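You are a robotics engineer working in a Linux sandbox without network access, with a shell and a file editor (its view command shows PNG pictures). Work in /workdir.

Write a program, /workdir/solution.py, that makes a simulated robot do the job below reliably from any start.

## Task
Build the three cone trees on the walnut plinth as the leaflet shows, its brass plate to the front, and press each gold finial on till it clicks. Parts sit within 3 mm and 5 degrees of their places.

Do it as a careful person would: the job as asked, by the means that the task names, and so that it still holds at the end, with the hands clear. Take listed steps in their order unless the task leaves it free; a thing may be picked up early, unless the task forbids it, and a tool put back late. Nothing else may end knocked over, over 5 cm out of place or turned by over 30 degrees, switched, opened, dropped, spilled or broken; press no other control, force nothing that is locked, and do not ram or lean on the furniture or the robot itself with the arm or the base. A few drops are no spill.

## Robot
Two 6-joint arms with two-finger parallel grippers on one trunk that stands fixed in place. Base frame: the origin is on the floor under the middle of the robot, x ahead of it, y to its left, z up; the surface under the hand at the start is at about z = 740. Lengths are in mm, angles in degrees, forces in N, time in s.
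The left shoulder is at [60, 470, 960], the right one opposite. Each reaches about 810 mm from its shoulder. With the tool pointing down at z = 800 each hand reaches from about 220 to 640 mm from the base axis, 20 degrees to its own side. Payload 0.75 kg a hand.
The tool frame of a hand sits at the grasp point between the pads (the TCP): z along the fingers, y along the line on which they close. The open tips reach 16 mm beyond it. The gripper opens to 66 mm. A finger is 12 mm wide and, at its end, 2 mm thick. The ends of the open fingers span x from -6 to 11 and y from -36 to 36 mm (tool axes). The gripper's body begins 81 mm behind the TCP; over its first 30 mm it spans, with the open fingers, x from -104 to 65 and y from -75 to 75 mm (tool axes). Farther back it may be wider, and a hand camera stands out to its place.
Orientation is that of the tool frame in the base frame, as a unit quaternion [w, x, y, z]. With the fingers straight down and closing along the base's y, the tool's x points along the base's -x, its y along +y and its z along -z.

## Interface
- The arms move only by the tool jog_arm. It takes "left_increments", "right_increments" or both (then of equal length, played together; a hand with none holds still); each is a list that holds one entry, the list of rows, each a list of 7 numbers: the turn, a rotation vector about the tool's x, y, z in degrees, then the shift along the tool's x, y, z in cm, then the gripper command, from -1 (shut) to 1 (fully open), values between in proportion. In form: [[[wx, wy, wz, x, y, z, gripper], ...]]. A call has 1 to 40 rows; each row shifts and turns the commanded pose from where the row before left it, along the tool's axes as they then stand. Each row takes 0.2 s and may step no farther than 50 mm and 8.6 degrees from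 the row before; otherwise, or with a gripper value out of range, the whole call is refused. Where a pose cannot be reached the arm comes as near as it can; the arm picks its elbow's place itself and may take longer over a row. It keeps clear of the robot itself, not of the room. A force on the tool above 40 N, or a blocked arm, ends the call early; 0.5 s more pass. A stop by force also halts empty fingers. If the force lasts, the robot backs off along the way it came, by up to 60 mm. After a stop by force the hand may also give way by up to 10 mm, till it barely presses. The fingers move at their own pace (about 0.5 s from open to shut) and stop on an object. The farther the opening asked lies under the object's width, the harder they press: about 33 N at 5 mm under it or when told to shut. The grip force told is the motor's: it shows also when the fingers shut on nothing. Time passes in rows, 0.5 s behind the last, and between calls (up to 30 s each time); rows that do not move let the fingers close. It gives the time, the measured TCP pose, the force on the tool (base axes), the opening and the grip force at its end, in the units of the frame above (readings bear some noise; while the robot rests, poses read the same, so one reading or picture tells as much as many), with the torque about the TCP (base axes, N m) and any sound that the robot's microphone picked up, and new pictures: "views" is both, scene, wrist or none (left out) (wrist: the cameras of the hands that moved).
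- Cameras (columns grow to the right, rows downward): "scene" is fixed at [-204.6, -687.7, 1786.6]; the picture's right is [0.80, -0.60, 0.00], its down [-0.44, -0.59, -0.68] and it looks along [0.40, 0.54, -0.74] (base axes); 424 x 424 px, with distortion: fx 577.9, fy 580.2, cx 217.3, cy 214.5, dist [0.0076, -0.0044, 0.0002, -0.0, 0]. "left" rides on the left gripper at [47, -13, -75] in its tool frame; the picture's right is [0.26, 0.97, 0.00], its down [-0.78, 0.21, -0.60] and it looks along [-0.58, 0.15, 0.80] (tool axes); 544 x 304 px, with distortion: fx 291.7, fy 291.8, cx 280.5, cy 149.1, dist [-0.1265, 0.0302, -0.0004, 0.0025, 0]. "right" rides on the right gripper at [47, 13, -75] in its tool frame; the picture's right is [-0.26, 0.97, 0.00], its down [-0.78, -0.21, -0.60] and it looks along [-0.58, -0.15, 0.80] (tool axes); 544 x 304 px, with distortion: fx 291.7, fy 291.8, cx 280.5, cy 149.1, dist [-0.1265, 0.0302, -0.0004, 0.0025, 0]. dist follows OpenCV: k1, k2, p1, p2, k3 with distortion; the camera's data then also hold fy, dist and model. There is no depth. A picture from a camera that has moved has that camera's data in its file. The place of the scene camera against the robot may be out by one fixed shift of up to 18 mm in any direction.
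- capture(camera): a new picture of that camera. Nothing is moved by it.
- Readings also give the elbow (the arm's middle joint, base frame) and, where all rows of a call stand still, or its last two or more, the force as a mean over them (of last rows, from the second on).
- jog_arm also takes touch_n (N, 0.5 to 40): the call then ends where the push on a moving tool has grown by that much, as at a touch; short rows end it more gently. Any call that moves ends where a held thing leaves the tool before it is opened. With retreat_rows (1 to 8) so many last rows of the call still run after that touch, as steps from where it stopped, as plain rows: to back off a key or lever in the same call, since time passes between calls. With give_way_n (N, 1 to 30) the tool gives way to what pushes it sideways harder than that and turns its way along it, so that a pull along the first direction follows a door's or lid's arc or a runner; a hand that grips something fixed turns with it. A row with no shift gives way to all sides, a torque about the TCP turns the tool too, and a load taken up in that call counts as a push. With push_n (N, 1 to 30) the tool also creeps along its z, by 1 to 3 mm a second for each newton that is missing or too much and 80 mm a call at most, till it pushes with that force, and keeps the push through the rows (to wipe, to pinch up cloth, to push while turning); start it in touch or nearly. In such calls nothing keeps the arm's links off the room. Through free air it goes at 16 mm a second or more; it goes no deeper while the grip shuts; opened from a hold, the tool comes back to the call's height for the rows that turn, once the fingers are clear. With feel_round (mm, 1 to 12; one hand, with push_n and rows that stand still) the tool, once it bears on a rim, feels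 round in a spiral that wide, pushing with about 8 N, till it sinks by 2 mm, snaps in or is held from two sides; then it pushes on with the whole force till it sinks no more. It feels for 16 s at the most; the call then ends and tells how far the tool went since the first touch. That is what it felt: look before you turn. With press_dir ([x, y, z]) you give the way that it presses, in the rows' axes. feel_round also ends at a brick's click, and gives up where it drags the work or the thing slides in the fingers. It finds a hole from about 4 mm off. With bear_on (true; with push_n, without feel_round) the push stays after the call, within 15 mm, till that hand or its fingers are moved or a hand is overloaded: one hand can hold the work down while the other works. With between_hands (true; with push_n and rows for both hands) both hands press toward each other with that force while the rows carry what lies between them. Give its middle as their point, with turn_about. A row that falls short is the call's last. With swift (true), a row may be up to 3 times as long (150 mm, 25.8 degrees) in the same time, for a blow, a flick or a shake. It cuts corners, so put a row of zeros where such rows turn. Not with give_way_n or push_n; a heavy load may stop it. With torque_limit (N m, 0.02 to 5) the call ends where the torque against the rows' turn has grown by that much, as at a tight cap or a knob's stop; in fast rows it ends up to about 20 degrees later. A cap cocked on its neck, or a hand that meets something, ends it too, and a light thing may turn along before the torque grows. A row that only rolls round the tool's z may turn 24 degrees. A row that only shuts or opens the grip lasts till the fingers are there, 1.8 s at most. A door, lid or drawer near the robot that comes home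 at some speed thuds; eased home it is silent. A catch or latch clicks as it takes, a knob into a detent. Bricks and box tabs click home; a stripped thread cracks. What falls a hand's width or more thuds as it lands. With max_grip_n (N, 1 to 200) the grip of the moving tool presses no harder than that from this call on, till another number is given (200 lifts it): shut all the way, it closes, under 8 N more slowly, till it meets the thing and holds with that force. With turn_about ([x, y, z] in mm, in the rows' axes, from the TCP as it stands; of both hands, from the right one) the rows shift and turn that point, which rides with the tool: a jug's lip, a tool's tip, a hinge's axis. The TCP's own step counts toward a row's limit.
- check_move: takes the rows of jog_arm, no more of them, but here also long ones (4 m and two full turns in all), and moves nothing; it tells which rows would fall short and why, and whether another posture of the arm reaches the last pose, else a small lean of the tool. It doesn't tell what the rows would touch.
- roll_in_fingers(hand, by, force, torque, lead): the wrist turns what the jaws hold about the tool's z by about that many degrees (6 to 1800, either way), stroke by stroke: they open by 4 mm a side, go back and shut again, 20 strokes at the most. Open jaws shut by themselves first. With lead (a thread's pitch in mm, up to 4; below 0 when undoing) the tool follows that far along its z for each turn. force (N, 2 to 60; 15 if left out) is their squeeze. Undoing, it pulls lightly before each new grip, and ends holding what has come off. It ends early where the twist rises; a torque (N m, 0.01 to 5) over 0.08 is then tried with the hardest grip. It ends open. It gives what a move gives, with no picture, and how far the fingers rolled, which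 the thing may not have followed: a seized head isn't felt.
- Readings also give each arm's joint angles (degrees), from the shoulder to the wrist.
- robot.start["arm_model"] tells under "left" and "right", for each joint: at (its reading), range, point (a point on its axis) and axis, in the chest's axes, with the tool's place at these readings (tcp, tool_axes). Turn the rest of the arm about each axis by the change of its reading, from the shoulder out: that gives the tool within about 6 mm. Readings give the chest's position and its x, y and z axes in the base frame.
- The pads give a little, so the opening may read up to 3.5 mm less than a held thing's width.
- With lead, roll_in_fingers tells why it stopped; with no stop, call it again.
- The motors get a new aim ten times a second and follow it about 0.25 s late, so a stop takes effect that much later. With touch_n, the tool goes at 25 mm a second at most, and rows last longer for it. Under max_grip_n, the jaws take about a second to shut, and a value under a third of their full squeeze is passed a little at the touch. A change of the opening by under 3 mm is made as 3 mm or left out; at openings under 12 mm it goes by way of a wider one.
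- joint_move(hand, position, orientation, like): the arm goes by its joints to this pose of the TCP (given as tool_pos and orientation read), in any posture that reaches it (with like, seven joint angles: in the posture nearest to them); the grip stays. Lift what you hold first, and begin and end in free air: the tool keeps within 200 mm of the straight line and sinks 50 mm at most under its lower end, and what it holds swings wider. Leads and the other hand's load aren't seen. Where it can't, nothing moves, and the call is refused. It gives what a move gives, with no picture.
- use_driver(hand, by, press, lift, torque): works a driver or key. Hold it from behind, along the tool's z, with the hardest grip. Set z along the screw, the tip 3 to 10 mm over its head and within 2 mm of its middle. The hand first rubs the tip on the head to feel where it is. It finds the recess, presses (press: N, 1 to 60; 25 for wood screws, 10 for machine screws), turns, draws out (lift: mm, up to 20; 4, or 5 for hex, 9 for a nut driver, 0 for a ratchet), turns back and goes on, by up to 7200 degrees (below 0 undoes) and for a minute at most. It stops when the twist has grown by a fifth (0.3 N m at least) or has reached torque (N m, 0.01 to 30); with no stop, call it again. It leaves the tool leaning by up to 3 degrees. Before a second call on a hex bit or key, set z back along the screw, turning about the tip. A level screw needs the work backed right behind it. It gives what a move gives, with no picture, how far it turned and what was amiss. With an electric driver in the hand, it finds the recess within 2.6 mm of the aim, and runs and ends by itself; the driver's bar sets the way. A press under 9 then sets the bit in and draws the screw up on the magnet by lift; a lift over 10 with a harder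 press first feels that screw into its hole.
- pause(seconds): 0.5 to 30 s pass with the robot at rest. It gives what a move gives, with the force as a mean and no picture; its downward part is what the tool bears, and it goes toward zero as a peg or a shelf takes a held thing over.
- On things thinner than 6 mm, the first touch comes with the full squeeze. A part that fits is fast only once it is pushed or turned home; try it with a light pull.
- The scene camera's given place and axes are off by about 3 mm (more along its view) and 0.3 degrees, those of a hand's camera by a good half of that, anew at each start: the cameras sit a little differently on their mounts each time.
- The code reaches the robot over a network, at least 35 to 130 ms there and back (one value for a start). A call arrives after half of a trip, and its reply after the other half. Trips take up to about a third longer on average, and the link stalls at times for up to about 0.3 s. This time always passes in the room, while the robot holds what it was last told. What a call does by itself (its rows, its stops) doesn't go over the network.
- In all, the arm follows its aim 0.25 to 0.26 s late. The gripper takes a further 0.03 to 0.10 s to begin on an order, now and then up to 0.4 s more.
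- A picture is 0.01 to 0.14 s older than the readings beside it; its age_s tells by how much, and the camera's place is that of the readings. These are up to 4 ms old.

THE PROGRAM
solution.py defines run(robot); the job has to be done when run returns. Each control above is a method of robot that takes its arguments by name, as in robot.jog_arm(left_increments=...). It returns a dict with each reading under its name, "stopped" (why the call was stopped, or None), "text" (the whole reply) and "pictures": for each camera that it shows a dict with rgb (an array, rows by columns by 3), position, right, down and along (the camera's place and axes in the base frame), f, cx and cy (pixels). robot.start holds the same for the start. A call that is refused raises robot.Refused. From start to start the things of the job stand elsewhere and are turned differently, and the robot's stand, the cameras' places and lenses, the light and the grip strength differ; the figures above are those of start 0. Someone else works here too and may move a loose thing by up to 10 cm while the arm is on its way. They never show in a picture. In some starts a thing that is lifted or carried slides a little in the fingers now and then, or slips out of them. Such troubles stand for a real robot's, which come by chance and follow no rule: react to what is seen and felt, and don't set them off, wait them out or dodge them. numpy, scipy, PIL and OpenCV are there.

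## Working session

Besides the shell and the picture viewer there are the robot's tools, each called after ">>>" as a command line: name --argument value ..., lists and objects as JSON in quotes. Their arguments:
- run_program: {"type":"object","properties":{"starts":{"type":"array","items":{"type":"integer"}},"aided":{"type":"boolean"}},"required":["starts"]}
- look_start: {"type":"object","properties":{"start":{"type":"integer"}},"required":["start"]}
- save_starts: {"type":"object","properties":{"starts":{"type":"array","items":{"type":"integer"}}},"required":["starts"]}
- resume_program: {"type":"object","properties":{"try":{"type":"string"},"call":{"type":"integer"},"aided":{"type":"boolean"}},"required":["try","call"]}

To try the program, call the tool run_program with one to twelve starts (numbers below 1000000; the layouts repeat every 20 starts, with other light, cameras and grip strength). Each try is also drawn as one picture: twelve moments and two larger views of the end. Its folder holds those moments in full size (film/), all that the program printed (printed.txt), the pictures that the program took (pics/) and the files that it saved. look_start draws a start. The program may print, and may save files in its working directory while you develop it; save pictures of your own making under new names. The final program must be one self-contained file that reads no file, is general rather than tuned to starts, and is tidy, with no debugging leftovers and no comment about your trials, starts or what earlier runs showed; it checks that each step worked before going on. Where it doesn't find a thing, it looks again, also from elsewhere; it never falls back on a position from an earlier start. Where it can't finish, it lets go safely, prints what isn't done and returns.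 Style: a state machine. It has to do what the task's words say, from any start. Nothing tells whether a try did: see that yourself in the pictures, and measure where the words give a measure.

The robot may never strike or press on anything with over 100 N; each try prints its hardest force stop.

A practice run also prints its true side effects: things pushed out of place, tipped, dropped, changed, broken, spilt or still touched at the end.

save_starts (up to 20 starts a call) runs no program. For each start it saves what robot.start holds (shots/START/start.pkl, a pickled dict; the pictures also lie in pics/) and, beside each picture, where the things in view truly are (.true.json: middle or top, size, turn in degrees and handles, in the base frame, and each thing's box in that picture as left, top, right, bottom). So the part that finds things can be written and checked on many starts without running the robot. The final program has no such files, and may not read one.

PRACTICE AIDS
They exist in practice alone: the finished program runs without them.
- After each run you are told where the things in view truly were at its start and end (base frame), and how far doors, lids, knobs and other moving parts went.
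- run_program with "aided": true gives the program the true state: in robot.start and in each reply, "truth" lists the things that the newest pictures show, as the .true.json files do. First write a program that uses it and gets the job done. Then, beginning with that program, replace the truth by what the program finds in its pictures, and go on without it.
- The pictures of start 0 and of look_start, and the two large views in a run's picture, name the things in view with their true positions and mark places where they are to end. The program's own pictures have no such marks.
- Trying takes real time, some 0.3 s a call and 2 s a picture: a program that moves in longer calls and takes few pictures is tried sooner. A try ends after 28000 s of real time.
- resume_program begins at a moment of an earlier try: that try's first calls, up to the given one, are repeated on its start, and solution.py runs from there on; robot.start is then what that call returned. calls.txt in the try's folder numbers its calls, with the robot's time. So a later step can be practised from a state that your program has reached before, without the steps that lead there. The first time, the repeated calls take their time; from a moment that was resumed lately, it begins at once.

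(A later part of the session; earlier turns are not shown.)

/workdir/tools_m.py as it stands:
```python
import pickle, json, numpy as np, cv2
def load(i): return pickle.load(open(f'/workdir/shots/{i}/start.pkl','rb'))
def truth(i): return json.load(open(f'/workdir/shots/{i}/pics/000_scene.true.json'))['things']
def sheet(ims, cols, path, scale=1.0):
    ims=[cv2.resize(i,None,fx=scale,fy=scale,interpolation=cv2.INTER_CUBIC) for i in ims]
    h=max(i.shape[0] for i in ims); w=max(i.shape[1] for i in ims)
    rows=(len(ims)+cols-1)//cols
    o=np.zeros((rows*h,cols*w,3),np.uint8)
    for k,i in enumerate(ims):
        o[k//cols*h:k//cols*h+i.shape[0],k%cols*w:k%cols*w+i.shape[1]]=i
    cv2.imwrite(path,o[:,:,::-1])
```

View /workdir/tmp/a.png

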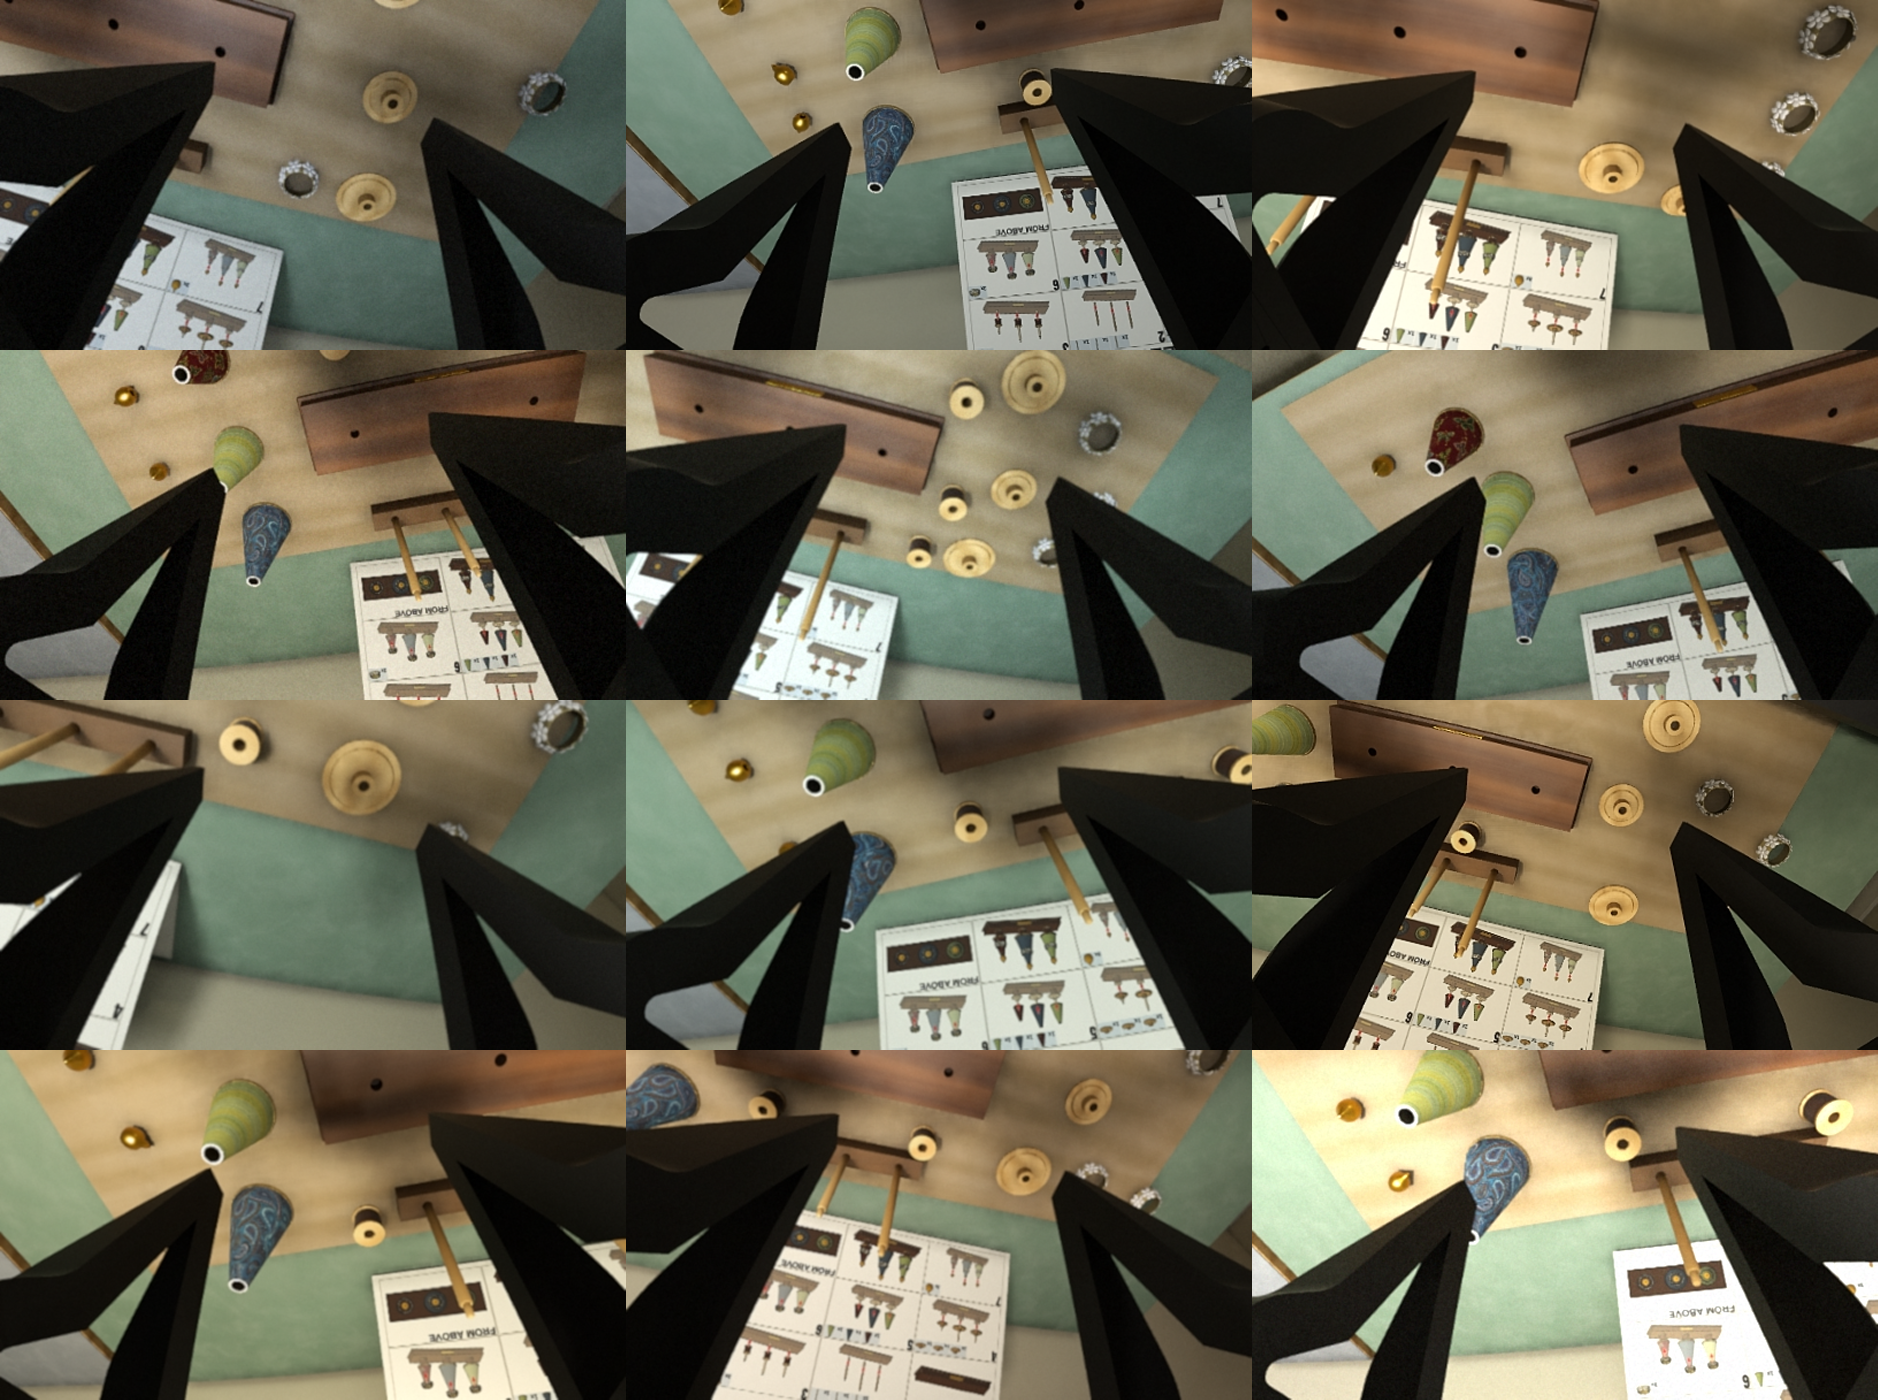

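View /workdir/tmp/b.png

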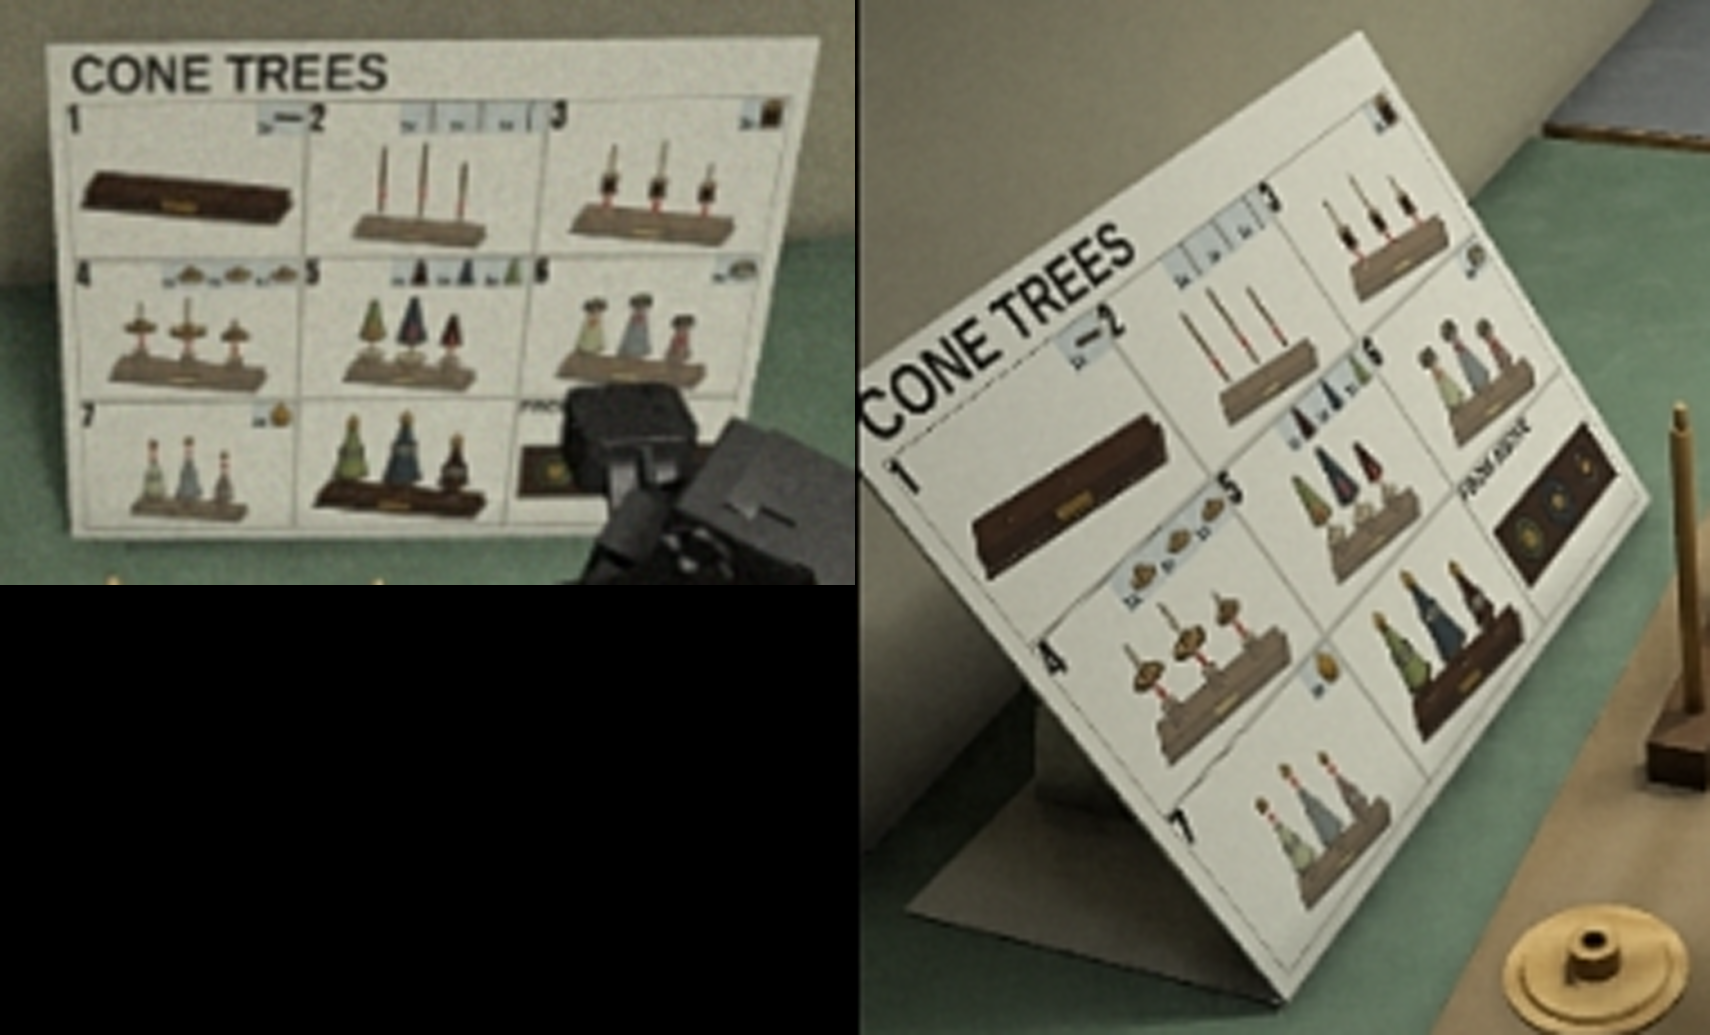

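```bash
cd /workdir; mkdir -p dev; cat > dev/base.py <<'E'
import pickle, time
import numpy as np, cv2
from scipy.spatial.transform import Rotation as Rot
np.set_printoptions(precision=2, suppress=True, linewidth=160)
def qR(q): return Rot.from_quat([q[1],q[2],q[3],q[0]]).as_matrix()
def rv(v): return Rot.from_rotvec(np.radians(v)).as_matrix()
def vr(R): return np.degrees(Rot.from_matrix(R).as_rotvec())
DOWN=np.diag([-1.,1.,-1.])
def ori(yaw=0,tilt=0): return rv([0,0,yaw])@DOWN@rv([0,-tilt,0])
LOG=[]
class X:
    def __init__(s,robot):
        s.r=robot; s.last=robot.start; s.cmd={}; s.g={}
        LOG.append(('start',None,dict(robot.start)))
        for h in ('left','right'):
            s.cmd[h]=s.pose(h); s.g[h]=1.0
    def pose(s,h): return qR(s.last[h+'_orientation']),np.array(s.last[h+'_tool_pos'],float)
    def go(s,h,p=None,R=None,g=None,step=30,astep=7,hold=0,tag='',views='none',**kw):
        R0,p0=s.cmd[h]
        R=R0 if R is None else R; p=p0 if p is None else np.array(p,float)
        if g is not None: s.g[h]=g
        w=vr(R0.T@R); n=int(max(1,np.ceil(np.linalg.norm(p-p0)/step),np.ceil(np.linalg.norm(w)/astep)))
        rows=[]; Rc=R0
        for i in range(n):
            rows.append([*map(float,w/n),*map(float,Rc.T@(p-p0)/n/10),s.g[h]]); Rc=Rc@rv(w/n)
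        rows+=[[0,0,0,0,0,0,s.g[h]]]*hold
        for k in range(0,len(rows),40):
            s.last=s.r.jog_arm(**{h+'_increments':[rows[k:k+40]]},views=views if k+40>=len(rows) else 'none',**kw)
        s.cmd[h]=(R,p)
        Rm,pm=s.pose(h)
        LOG.append((tag,(h,R,p),dict(s.last)))
        print(tag,h,'t',s.last['t'],'cmd',p,'err',pm-p,vr(Rm@R.T),'F',s.last[h+'_force'],'o',s.last[h+'_opening'],s.last[h+'_grasp_force'],s.last['stopped'] or '')
        return s.last
    def cap(s,c,tag=''):
        r=s.r.capture(camera=c); LOG.append((tag,(c,),dict(r))); return r
def dump():
    pickle.dump(LOG,open('log.pkl','wb'))
E
cat > dev/e1.py <<'E'
def run(robot):
    x=X(robot)
    try:
        print(list(robot.start.keys()))
        for i in range(3): r=x.go('left',tag='zero')
        print(r['text'])
        x.go('left',[330,380,1060],tag='away')
        r=x.cap('scene'); print(r.keys(), r['text'])
        x.go('right',[380,-30,1050],tag='a',views='wrist')
        x.go('right',[470,-20,1040],ori(0,20),tag='leaf',views='wrist')
        x.go('right',[540,0,1000],ori(0,20),tag='leaf',views='wrist')
        x.go('right',[560,0,960],ori(0,15),tag='leaf',views='both')
        x.go('right',[470,-10,1000],ori(0,0),tag='up')
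        x.go('right',[440,-10,930],ori(0,30),tag='rods',views='wrist')
        x.go('right',[350,0,930],ori(0,0),tag='plinth',views='wrist')
        x.go('right',[350,-90,830],ori(0,0),tag='plinth',views='wrist')
        x.go('right',[350,-90,930],ori(0,0),tag='plinth',views='wrist')
        x.go('right',[347,-242,930],ori(0,0),tag='up')
        x.go('right',[347,-242,890],ori(0,0),tag='cone',views='wrist')
        x.go('right',[400,-370,900],ori(0,0),tag='up')
        x.go('right',[436,-368,810],ori(0,0),tag='fin',views='wrist')
        x.go('right',[355,-380,810],ori(0,0),tag='fin',views='wrist')
        for d in (1,1,1,1,1,1,-1,-1,-1,-1,-1,-1,-1,-1):
            x.go('right',x.cmd['right'][1]+[d,0,0],tag='small')
        for d in (1,1,1,1,1,1,-1,-1,-1,-1,-1,-1,-1,-1):
            x.go('right',x.cmd['right'][1]+[0,d,0],tag='small')
        for d in (1,1,1,1,1,1,-1,-1,-1,-1,-1,-1,-1,-1):
            x.go('right',x.cmd['right'][1]+[0,0,d],tag='small')
        x.go('left',[392,371,810],tag='disc',views='wrist')
        x.go('left',[288,438,810],tag='collar',views='wrist')
        x.go('left',[288,438,900],tag='up')
        x.go('left',[280,13,900],tag='up')
        x.go('left',[259,13,830],tag='spool',views='both')
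    finally: dump()
E
cat dev/base.py dev/e1.py > solution.py
```

```text
(no output)
```

>>> run_program --starts '[0]' --aided true

```text
start 0: the program ran to its end; ended at 67 s after 66 calls; force stops 0; side effects: none; picture: runs/003_start0/film.png
truly, at the start (base frame, mm): medium rod middle [490.0, -80.0, 832.0], turned -90.0 degrees; wooden spool middle [259.0, 13.0, 763.0], turned -100.0 degrees; medium disc middle [240.0, 235.0, 756.0], turned -90.0 degrees; striped tree cone middle [347.0, -242.0, 796.0], turned -167.0 degrees; daisy collar middle [484.0, 386.0, 756.0], turned -136.0 degrees; wooden spool middle [538.0, 3.0, 763.0], turned 129.0 degrees; large disc middle [481.0, 213.0, 756.0], turned -5.0 degrees; paisley tree cone middle [474.0, -256.0, 806.0], turned -156.0 degrees; daisy collar middle [271.0, 354.0, 756.0], turned -15.0 degrees; short rod middle [490.0, -10.0, 822.0], turned -90.0 degrees; wooden spool middle [246.0, -101.0, 763.0], turned 162.0 degrees; small disc middle [392.0, 371.0, 756.0], turned 144.0 degrees; brocade tree cone middle [240.0, -265.0, 786.0], turned 50.0 degrees; daisy collar middle [288.0, 438.0, 756.0], turned -47.0 degrees; gold finial middle [436.0, -368.0, 757.0], turned 123.0 degrees; gold finial middle [355.0, -380.0, 761.0], turned -90.0 degrees
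truly, at the end (base frame, mm): medium rod middle [490.0, -80.0, 832.0], turned -90.0 degrees; wooden spool middle [259.0, 13.0, 763.0], turned -100.0 degrees; medium disc middle [240.0, 235.0, 756.0], turned -90.0 degrees; striped tree cone middle [347.0, -242.0, 796.0], turned -167.0 degrees; daisy collar middle [484.0, 386.0, 756.0], turned -136.0 degrees; long rod middle [490.0, 60.0, 842.0], turned -90.0 degrees; wooden spool middle [538.0, 3.0, 763.0], turned 129.0 degrees; large disc middle [481.0, 213.0, 756.0], turned -5.0 degrees; paisley tree cone middle [474.0, -256.0, 806.0], turned -156.0 degrees; daisy collar middle [271.0, 354.0, 756.0], turned -15.0 degrees; short rod middle [490.0, -10.0, 822.0], turned -90.0 degrees; wooden spool middle [246.0, -101.0, 763.0], turned 162.0 degrees; brocade tree cone middle [240.0, -265.0, 786.0], turned 50.0 degrees; daisy collar middle [288.0, 438.0, 756.0], turned -47.0 degrees; gold finial middle [436.0, -368.0, 757.0], turned 123.0 degrees; gold finial middle [355.0, -380.0, 761.0], turned -90.0 degrees
1] o 66.0 0.0 
small right t 44.9 cmd [ 353. -381.  810.] err [-179.8  -31.3   92.9] [ 0.35 17.95 -0.12] F [4.6, 2.6, -1.3] o 66.0 0.1 
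small right t 45.7 cmd [ 353. -382.  810.] err [-179.8  -30.4   92.9] [ 0.35 17.95 -0.12] F [4.9, 2.8, -1.7] o 66.0 0.0 
small right t 46.5 cmd [ 353. -382.  811.] err [-179.7  -31.4   91.8] [ 0.35 17.95 -0.12] F [4.4, 3.0, -2.8] o 66.0 0.0 
small right t 47.2 cmd [ 353. -382.  812.] err [-180.4  -31.4   91.4] [ 0.35 18.06 -0.12] F [4.0, 1.9, -4.5] o 66.0 0.0 
small right t 48.0 cmd [ 353. -382.  813.] err [-180.8  -31.5   90.5] [ 0.23 18.19 -0.12] F [2.0, 2.1, -4.8] o 66.0 0.1 
small right t 48.8 cmd [ 353. -382.  814.] err [-181.7  -32.2   90.3] [ 0.12 18.42 -0.23] F [0.8, 1.2, -6.2] o 66.0 0.0 
small right t 49.6 cmd [ 353. -382.  815.] err [-181.5  -32.1   89.7] [ 0.12 18.42 -0.23] F [0.4, -0.2, -7.8] o 66.0 0.0 
small right t 50.4 cmd [ 353. -382.  816.] err [-181.3  -32.2   89.7] [ 0.12 18.53 -0.23] F [0.5, 0.2, -6.6] o 66.0 0.1 
small right t 51.1 cmd [ 353. -382.  815.] err [-181.3  -32.3   91.3] [ 0.23 18.3  -0.12] F [2.8, 0.7, -5.7] o 66.0 0.1 
small right t 51.9 cmd [ 353. -382.  814.] err [-181.1  -32.1   92.2] [ 0.35 18.06 -0.12] F [-1.2, -0.1, -1.4] o 66.0 0.0 
small right t 52.7 cmd [ 353. -382.  813.] err [-180.9  -32.    93.2] [ 0.35 17.95 -0.12] F [0.6, -0.2, -0.4] o 66.0 0.0 
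small right t 53.5 cmd [ 353. -382.  812.] err [-179.7  -31.4   94.1] [ 0.23 17.83  0.  ] F [1.9, -0.4, 1.0] o 66.0 0.0 
small right t 54.2 cmd [ 353. -382.  811.] err [-179.5  -31.3   95. ] [ 0.23 17.72  0.  ] F [3.0, 1.4, 1.1] o 66.0 0.1 
small right t 55.0 cmd [ 353. -382.  810.] err [-179.2  -31.    95.6] [ 0.35 17.49 -0.12] F [2.5, 1.5, 2.5] o 66.0 0.0 
small right t 55.8 cmd [ 353. -382.  809.] err [-179.2  -31.2   96.2] [ 0.35 17.38 -0.12] F [3.0, 1.9, 2.2] o 66.0 0.1 
small right t 56.6 cmd [ 353. -382.  808.] err [-179.2  -31.4   96.9] [ 0.35 17.38 -0.12] F [3.3, 1.8, 2.2] o 66.0 0.1 
disc left t 59.0 cmd [392. 371. 810.] err [ 1.6 -2.4  6.9] [-0.46 -0.23  0.12] F [-2.4, 1.2, 2.8] o 66.0 0.1 
collar left t 60.5 cmd [288. 438. 810.] err [ 1.3 -1.  -3.5] [-0.34  0.8   0.23] F [7.5, -1.8, -4.1] o 66.0 0.1 
up left t 61.7 cmd [288. 438. 900.] err [-4.1  0.4 -6.3] [-0.23  1.03  0.12] F [0.5, 0.2, -6.4] o 66.0 0.0 
up left t 65.3 cmd [280.  13. 900.] err [ 1.8  2.6 -0.3] [ 0.23 -0.23 -0.12] F [-5.4, 11.4, -1.7] o 66.0 0.2 
spool left t 66.5 cmd [259.  13. 830.] err [5.2 0.  4.8] [-0.12 -0.46 -0.  ] F [0.7, -1.8, 3.1] o 66.0 0.1
```

```bash
cd /workdir; ls runs/003_start0 runs/003_start0/pics | head -80; head -c 5500 runs/003_start0/printed.txt; head -20 runs/003_start0/calls.txt | cut -c1-250
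```

```text
runs/003_start0:
calls.txt
film
film.png
log.pkl
pics
printed.txt
solution.py

runs/003_start0/pics:
000_left.json
000_left.png
000_right.json
000_right.png
000_scene.json
000_scene.png
005_scene.json
005_scene.png
006_right.json
006_right.png
007_right.json
007_right.png
008_right.json
008_right.png
009_right.json
009_right.png
009_scene.json
009_scene.png
011_right.json
011_right.png
012_right.json
012_right.png
013_right.json
013_right.png
015_right.json
015_right.png
017_right.json
017_right.png
020_right.json
020_right.png
021_right.json
021_right.png
070_left.json
070_left.png
071_left.json
071_left.png
075_left.json
075_left.png
075_scene.json
075_scene.png
['stopped', 'text', 't', 'left_tool_pos', 'left_orientation', 'left_force', 'left_torque', 'left_opening', 'left_grasp_force', 'left_joint angles', 'left_elbow', 'right_tool_pos', 'right_orientation', 'right_force', 'right_torque', 'right_opening', 'right_grasp_force', 'right_joint angles', 'right_elbow', 'chest position', 'chest axes', 'truth', 'pictures', 'arm_model']
zero left t 0.8 cmd [ 365.2  203.8 1042.6] err [-0.1  0.1  0. ] [0.11 0.11 0.  ] F [-3.0, 1.7, -2.6] o 66.0 0.0 
zero left t 1.6 cmd [ 365.2  203.8 1042.6] err [-0.1  0.1  0. ] [0.11 0.11 0.  ] F [-2.2, 3.2, -1.7] o 66.0 0.0 
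zero left t 2.4 cmd [ 365.2  203.8 1042.6] err [-0.1  0.1  0. ] [0.11 0.11 0.  ] F [-2.5, 2.3, -2.7] o 66.0 0.0 
t: 2.4
left_tool_pos: [365.1, 203.9, 1042.6]
left_orientation: [-0.005, 0.001, 1.0, 0.005]
left_force: [-2.5, 2.3, -2.7]
left_mean force: [-2.29, 2.18, -2.38]
left_torque: [-0.2, -0.19, -0.05]
left_opening: 66.0
left_grasp_force: 0.0
left_joint angles: [41.1, 9.4, 0.0, 81.4, 0.0, 90.1, 41.0]
left_elbow: [141.1, 399.1, 1245.9]
right_tool_pos: [273.0, -99.2, 1076.9]
right_orientation: [-0.003, 0.0, 1.0, -0.005]
right_force: [-0.9, -2.3, -2.1]
right_mean force: [-0.84, -2.05, -1.77]
right_torque: [0.24, -0.02, 0.01]
right_opening: 66.0
right_grasp_force: 0.0
right_joint angles: [60.1, 14.6, 0.0, 67.5, 0.0, 98.7, 60.1]
right_elbow: [126.1, -355.0, 1235.0]
left joints allow a turn about the tool's z of: [210.0, -130.0]
chest position: [-0.1, 0.2, 959.9]
chest axes: [[1.0, 0.0, 0.0], [0.0, 1.0, 0.0], [0.0, 0.0, 1.0]]
away left t 4.3 cmd [ 330.  380. 1060.] err [ 2.2 -2.6 -4.8] [-0.11  0.46  0.  ] F [7.8, -3.0, 2.5] o 66.0 0.0 
dict_keys(['stopped', 'text', 'taken', 'truth', 'pictures']) taken
a right t 6.0 cmd [ 380.  -30. 1050.] err [-18.7 -10.1   9.8] [0.23 0.   0.11] F [-4.1, -3.7, 0.0] o 66.0 0.0 
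leaf right t 6.8 cmd [ 470.  -20. 1040.] err [-98.7 -20.6  18. ] [-0.49 18.05  0.15] F [-3.3, -4.5, 0.1] o 66.0 0.1 
leaf right t 7.8 cmd [ 540.    0. 1000.] err [-153.2  -36.8   35.9] [-0.49 17.94  0.15] F [-3.1, -2.6, 1.3] o 66.0 0.1 
leaf right t 9.0 cmd [560.   0. 960.] err [-164.5  -36.    12.2] [-1.47 18.78 -0.31] F [6.3, 8.4, 0.5] o 66.0 0.1 
up right t 10.5 cmd [ 470.  -10. 1000.] err [-145.9  -36.4   40. ] [-1.5  18.41 -0.35] F [-3.6, -4.0, -4.7] o 66.0 0.1 
rods right t 12.1 cmd [440. -10. 930.] err [-167.1  -34.3   53.4] [-1.67 18.75 -0.45] F [5.3, 12.9, 1.5] o 66.0 0.0 
plinth right t 13.8 cmd [350.   0. 930.] err [-164.5  -36.5   94.3] [-0.58 17.14  0.23] F [-5.2, -11.3, -4.0] o 66.0 0.2 
plinth right t 15.4 cmd [350. -90. 830.] err [-194.5  -35.3   91.3] [-1.5  17.83 -0.23] F [3.1, 9.8, -1.4] o 66.0 0.1 
plinth right t 16.8 cmd [350. -90. 930.] err [-165.7  -35.5   81.6] [-1.61 18.3  -0.12] F [0.3, -0.3, -5.8] o 66.0 0.1 
up right t 18.6 cmd [ 347. -242.  930.] err [-161.9  -32.1   91.3] [-0.23 17.83 -0.12] F [4.2, 6.2, 0.8] o 66.0 0.1 
cone right t 19.6 cmd [ 347. -242.  890.] err [-173.2  -36.8   95.2] [-0.58 17.95 -0.35] F [6.2, 5.3, 1.7] o 66.0 0.0 
up right t 21.2 cmd [ 400. -370.  900.] err [-176.3  -34.1   78.3] [ 0.35 17.83 -0.12] F [6.1, 2.9, -0.1] o 66.0 0.0 
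fin right t 22.6 cmd [ 436. -368.  810.] err [-203.4  -37.2   75.8] [ 0.35 17.02  0.  ] F [0.3, 0.7, 4.2] o 66.0 0.1 
fin right t 23.8 cmd [ 355. -380.  810.] err [-179.2  -32.2   91.5] [ 0.35 17.72 -0.12] F [7.1, 0.7, -2.6] o 66.0 0.0 
small right t 24.6 cmd [ 356. -380.  810.] err [-180.4  -32.2   91.4] [ 0.35 17.72 -0.12] F [5.9, 2.6, -1.0] o 66.0 0.0 
small right t 25.4 cmd [ 357. -380.  810.] err [-181.3  -32.6   91.4] [ 0.35 17.72 -0.12] F [4.1, 2.3, -2.0] o 66.0 0.0 
small right t 26.1 cmd [ 358. -380.  810.] err [-182.3  -32.6   91.4] [ 0.35 17.72 -0.12] F [2.8, 1.3, -1.6] o 66.0 0.1 
small right t 26.9 cmd [ 359. -380.  810.] err [-183.3  -32.7   91.6] [ 0.35 17.72 -0.12] F [0.4, 1.0, 0.9] o 66.0 0.1 
small right t 27.7 cmd [ 360. -380.  810.] err [-183.8  -33.1   91.5] [ 0.35 17.61 -0.12] F [-3.2, 0.6, 0.6] o 66.0 0.0 
small right t 28.5 cmd [ 361. -380.  810.] err [-183.8  -32.8   90.8] [ 0.46 17.49 -0.23] F [-4.5, -0.7, 1.4] o 66.0 0.0 
small right t 29.2 cmd [ 360. -380.  810.] err [-182.8  -32.8   90.8] [ 0.46 17.49 -0.23] F [-0.1, -2.1, 1.1] o 66.0 0.1 
small right t 30.0 cmd [ 359. -380.  810.] err [-181.9  -32.7   90.8] [ 0.46 17.49 -0.12] F [2.8, -0.5, 1.5] o 66.0 0.2 
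small right t 30.8 cmd [ 358. -380.  810.] err [-181.1  -32.8   90.9] [ 0.35 17.61 -0.12] F [4.7, 0.9, -1.9] o 66.0 0.1 
small right t 31.6 cmd [ 357. -380.  810.] err [-180.3  -32.8   90.9] [ 0.35 17.61 -0.12] F [4.4, 2.2, -1.8] o 66.0 0.0 
small right t 32.4 cmd [ 356. -380.  810.] err [-179.3  -32.8   90.9] [ 0.35 17.61 -0.12] F [4.5, 1.9, -1.4] o 66.0 0.0 
small right t 33.2 cmd [ 355. -380.  810.] err [-178.5  -32.7   91. ] [ 0.46 17.72 -0.12] F [6.6, 1.3, -1.7] o 66.0 0.1 
small right t 34.0 cmd [ 354. -380.  810.] err [-178.8  -33.3   91.5] [ 0.35 17.83 -0.12] F [7.2, 1.5, -2.5] o 66.0 0.0 
small right t 34.7 cmd [ 353. -380.  810.] err [-178.2  -33.2   91.5] [ 0.35 17.72 -0.12] F [8.1, 1.5, -1.2] o 66.0 0.1 
small right t 35.5 cmd [ 353. -379.  810.] err [-178.5  -33.3   91.7] [ 0.35 17.72  0.  ] F [6.0, 0.1, -2.0] o 66.0 0.0 
small right t 36.3 cmd [ 353. -378.  810.] err [-178.6  -34.1   91.7] [ 0.35 17.72  0.  ] F [6.5, 1.1, -1.1] o 66.0 0.0 
small right t 37.1 cmd [ 353. -377.  810.] err [-179.5  -34.4   91.7] [ 0.23 17.83  0.  ] F [4.9, 0.8, -1.3] o 66.0 0.1 
small right t 37.9 cmd [ 353. -376.  810.] err [-179.8  -34.9   91.7] [ 0.231 0.8 s jog_arm
2 1.6 s jog_arm
3 2.4 s jog_arm
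4 4.3 s jog_arm
5 4.4 s capture
6 6.0 s jog_arm
7 6.8 s jog_arm
8 7.8 s jog_arm
9 9.0 s jog_arm
10 10.5 s jog_arm
11 12.1 s jog_arm
12 13.8 s jog_arm
13 15.4 s jog_arm
14 16.8 s jog_arm
15 18.6 s jog_arm
16 19.6 s jog_arm
17 21.2 s jog_arm
18 22.6 s jog_arm
19 23.8 s jog_arm
20 24.6 s jog_arm
```

View /workdir/runs/003_start0/film.png

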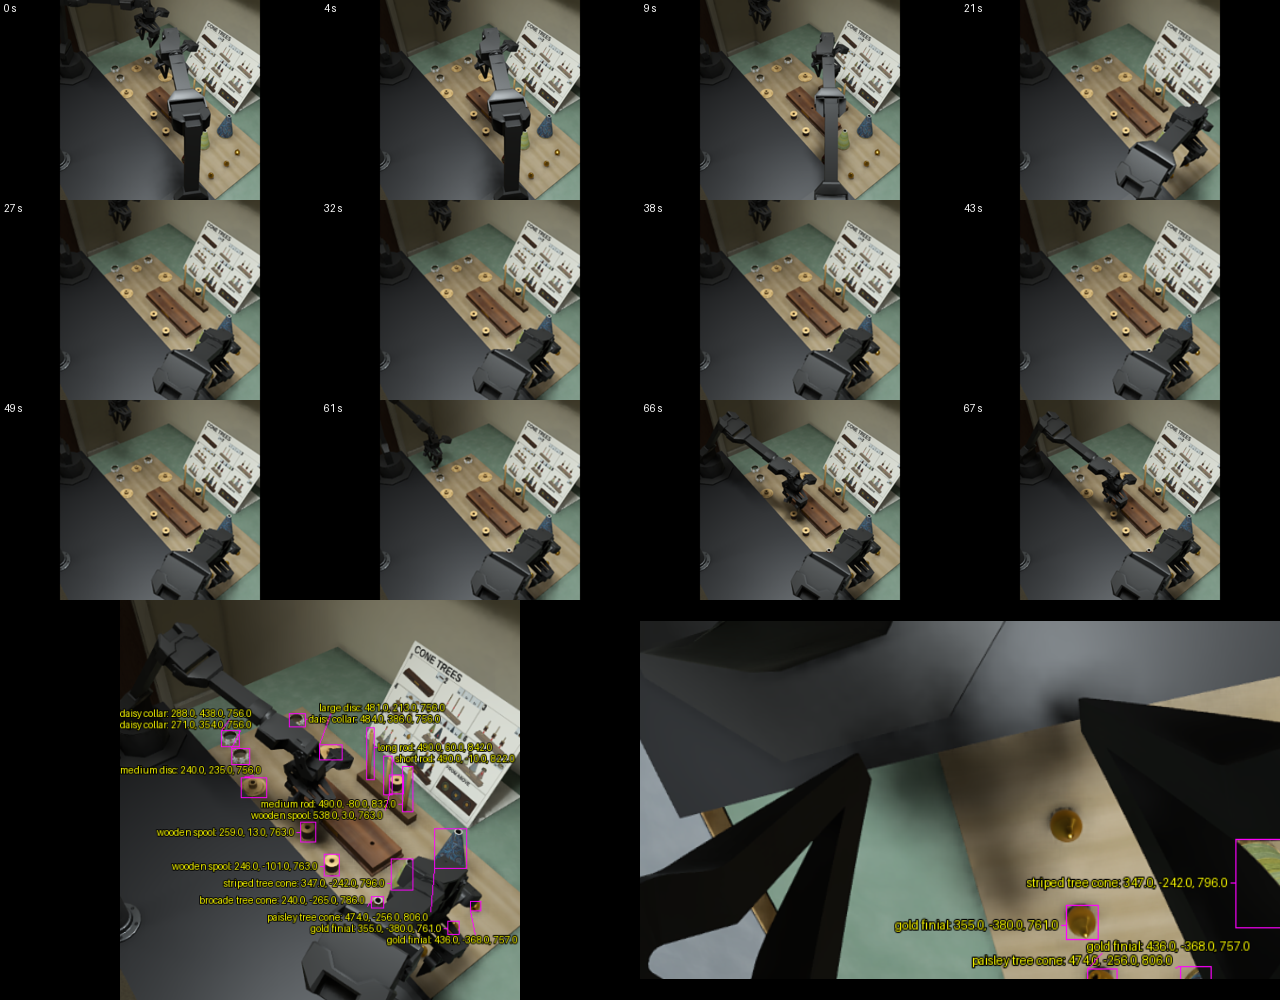

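```bash
cd /workdir; python3 -c "
import pickle
L=pickle.load(open('runs/003_start0/log.pkl','rb'))
for k in (6,7,8,9):
    t=L[k][2]['text']; print(k,L[k][0],[l for l in t.split('\n') if not l.startswith(('left_','chest'))]); print([k for k in L[k][2] if not k.startswith(('left_','right_','chest'))])
print(L[6][2]['truth'][:2])
"; sed -n 55,80p runs/003_start0/printed.txt | cut -c1-130
```

```text
6 a ['t: 6.0', 'right_tool_pos: [361.3, -40.1, 1059.8]', 'right_orientation: [-0.003, -0.001, 1.0, -0.003]', 'right_force: [-4.1, -3.7, 0.0]', 'right_torque: [0.2, -0.12, 0.02]', 'right_opening: 66.0', 'right_grasp_force: 0.0', 'right_joint angles: [54.9, 48.1, 0.0, 13.4, 0.1, 119.0, 54.8]', 'right_elbow: [211.0, -255.1, 1116.1]', 'right hand out of reach, approached as far as the arm can: row 5 (row 5: the arm is stretched; short by 22.0 mm and 0.0 degrees)', "right joints allow a turn about the tool's z of: [120.0, -230.0]"]
['stopped', 'text', 't', 'right hand out of reach, approached as far as the arm can', "right joints allow a turn about the tool's z of", 'truth', 'pictures']
7 leaf ['t: 6.8', 'right_tool_pos: [371.3, -40.6, 1058.0]', 'right_orientation: [0.017, -0.002, 1.0, -0.004]', 'right_force: [-3.3, -4.5, 0.1]', 'right_torque: [-0.14, 0.19, -0.02]', 'right_opening: 66.0', 'right_grasp_force: 0.1', 'right_joint angles: [54.8, 48.0, 0.0, 14.0, -2.1, 117.3, 53.6]', 'right_elbow: [211.0, -255.1, 1116.9]', 'right hand out of reach, approached as far as the arm can: row 1 (row 1: the arm is stretched; short by 12.0 mm and 3.0 degrees)', "right joints allow a turn about the tool's z of: [120.0, -220.0]"]
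['stopped', 'text', 't', 'right hand out of reach, approached as far as the arm can', "right joints allow a turn about the tool's z of", 'truth', 'pictures']
8 leaf ['t: 7.8', 'right_tool_pos: [386.8, -36.8, 1035.9]', 'right_orientation: [0.018, -0.002, 1.0, -0.004]', 'right_force: [-3.1, -2.6, 1.3]', 'right_torque: [-0.14, 0.09, -0.04]', 'right_opening: 66.0', 'right_grasp_force: 0.1', 'right_joint angles: [53.7, 50.9, 0.0, 12.9, -2.2, 115.3, 52.5]', 'right_elbow: [220.1, -251.9, 1103.0]', 'right hand out of reach, approached as far as the arm can: row 2 (row 2: the arm is stretched; short by 28.0 mm and 0.0 degrees)', "right joints allow a turn about the tool's z of: [120.0, -220.0]"]
['stopped', 'text', 't', 'right hand out of reach, approached as far as the arm can', "right joints allow a turn about the tool's z of", 'truth', 'pictures']
9 leaf ['t: 9.0', 'right_tool_pos: [395.5, -36.0, 972.2]', 'right_orientation: [-0.033, 0.001, 0.999, -0.013]', 'right_force: [6.3, 8.4, 0.5]', 'right_torque: [0.02, -0.07, -0.04]', 'right_opening: 66.0', 'right_grasp_force: 0.1', 'right_joint angles: [51.5, 50.0, 0.0, 27.7, 2.2, 105.9, 52.2]', 'right_elbow: [227.1, -259.9, 1107.0]', "right joints allow a turn about the tool's z of: [120.0, -220.0]"]
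['stopped', 'text', 't', "right joints allow a turn about the tool's z of", 'truth', 'pictures']
[{'name': 'medium rod', 'centre': [490.0, -80.0, 832.0], 'size': [10.0, 10.0, 172.0], 'yaw': -90.0, 'tilt': 0, 'foot_top_z': [746.0, 917.0]}, {'name': 'wooden spool', 'centre': [259.0, 13.0, 763.0], 'size': [34.0, 34.0, 34.0], 'yaw': -100.0, 'tilt': 0, 'foot_top_z': [746.0, 780.0]}]
small right t 34.0 cmd [ 354. -380.  810.] err [-178.8  -33.3   91.5] [ 0.35 17.83 -0.12] F [7.2, 1.5, -2.5] o 66.0 0.0 
small right t 34.7 cmd [ 353. -380.  810.] err [-178.2  -33.2   91.5] [ 0.35 17.72 -0.12] F [8.1, 1.5, -1.2] o 66.0 0.1 
small right t 35.5 cmd [ 353. -379.  810.] err [-178.5  -33.3   91.7] [ 0.35 17.72  0.  ] F [6.0, 0.1, -2.0] o 66.0 0.0 
small right t 36.3 cmd [ 353. -378.  810.] err [-178.6  -34.1   91.7] [ 0.35 17.72  0.  ] F [6.5, 1.1, -1.1] o 66.0 0.0 
small right t 37.1 cmd [ 353. -377.  810.] err [-179.5  -34.4   91.7] [ 0.23 17.83  0.  ] F [4.9, 0.8, -1.3] o 66.0 0.1 
small right t 37.9 cmd [ 353. -376.  810.] err [-179.8  -34.9   91.7] [ 0.23 17.95  0.  ] F [4.7, 0.3, -3.4] o 66.0 0.1 
small right t 38.6 cmd [ 353. -375.  810.] err [-179.9  -35.9   91.7] [ 0.23 17.95  0.  ] F [5.0, -0.6, -3.4] o 66.0 0.0 
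small right t 39.4 cmd [ 353. -374.  810.] err [-180.3  -35.1   91.8] [ 0.23 17.95  0.  ] F [4.8, 0.0, -3.0] o 66.0 0.1 
small right t 40.2 cmd [ 353. -375.  810.] err [-180.3  -34.1   91.8] [ 0.23 17.95  0.  ] F [2.7, -0.3, -3.4] o 66.0 0.0 
small right t 41.0 cmd [ 353. -376.  810.] err [-180.3  -33.1   91.8] [ 0.23 17.95  0.  ] F [3.9, -1.2, -3.1] o 66.0 0.1 
small right t 41.8 cmd [ 353. -377.  810.] err [-180.3  -32.1   91.8] [ 0.23 17.95  0.  ] F [2.5, 1.3, -3.2] o 66.0 0.1 
small right t 42.5 cmd [ 353. -378.  810.] err [-180.3  -31.8   91.9] [ 0.23 17.95 -0.12] F [3.3, 2.2, -3.0] o 66.0 0.1 
small right t 43.3 cmd [ 353. -379.  810.] err [-180.9  -31.5   92.4] [ 0.23 18.06 -0.12] F [3.3, 2.2, -5.3] o 66.0 0.0 
small right t 44.1 cmd [ 353. -380.  810.] err [-180.3  -31.4   92.8] [ 0.35 17.95 -0.12] F [5.8, 2.7, -3.1] o 66.0 0.0 
small right t 44.9 cmd [ 353. -381.  810.] err [-179.8  -31.3   92.9] [ 0.35 17.95 -0.12] F [4.6, 2.6, -1.3] o 66.0 0.1 
small right t 45.7 cmd [ 353. -382.  810.] err [-179.8  -30.4   92.9] [ 0.35 17.95 -0.12] F [4.9, 2.8, -1.7] o 66.0 0.0 
small right t 46.5 cmd [ 353. -382.  811.] err [-179.7  -31.4   91.8] [ 0.35 17.95 -0.12] F [4.4, 3.0, -2.8] o 66.0 0.0 
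small right t 47.2 cmd [ 353. -382.  812.] err [-180.4  -31.4   91.4] [ 0.35 18.06 -0.12] F [4.0, 1.9, -4.5] o 66.0 0.0 
small right t 48.0 cmd [ 353. -382.  813.] err [-180.8  -31.5   90.5] [ 0.23 18.19 -0.12] F [2.0, 2.1, -4.8] o 66.0 0.1 
small right t 48.8 cmd [ 353. -382.  814.] err [-181.7  -32.2   90.3] [ 0.12 18.42 -0.23] F [0.8, 1.2, -6.2] o 66.0 0.0 
small right t 49.6 cmd [ 353. -382.  815.] err [-181.5  -32.1   89.7] [ 0.12 18.42 -0.23] F [0.4, -0.2, -7.8] o 66.0 0.0 
small right t 50.4 cmd [ 353. -382.  816.] err [-181.3  -32.2   89.7] [ 0.12 18.53 -0.23] F [0.5, 0.2, -6.6] o 66.0 0.1 
small right t 51.1 cmd [ 353. -382.  815.] err [-181.3  -32.3   91.3] [ 0.23 18.3  -0.12] F [2.8, 0.7, -5.7] o 66.0 0.1 
small right t 51.9 cmd [ 353. -382.  814.] err [-181.1  -32.1   92.2] [ 0.35 18.06 -0.12] F [-1.2, -0.1, -1.4] o 66.0 0.0 
small right t 52.7 cmd [ 353. -382.  813.] err [-180.9  -32.    93.2] [ 0.35 17.95 -0.12] F [0.6, -0.2, -0.4] o 66.0 0.0 
small right t 53.5 cmd [ 353. -382.  812.] err [-179.7  -31.4   94.1] [ 0.23 17.83  0.  ] F [1.9, -0.4, 1.0] o 66.0 0.0 
```

```bash
cd /workdir
python3 -c "
from tools_m import *
ims=[cv2.imread(f'runs/003_start0/pics/{n}.png')[:,:,::-1] for n in ('070_left','071_left','075_left','009_right','020_right','011_right')]
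sheet(ims,2,'tmp/a.png',1.7)
"
```

```text
(no output)
```

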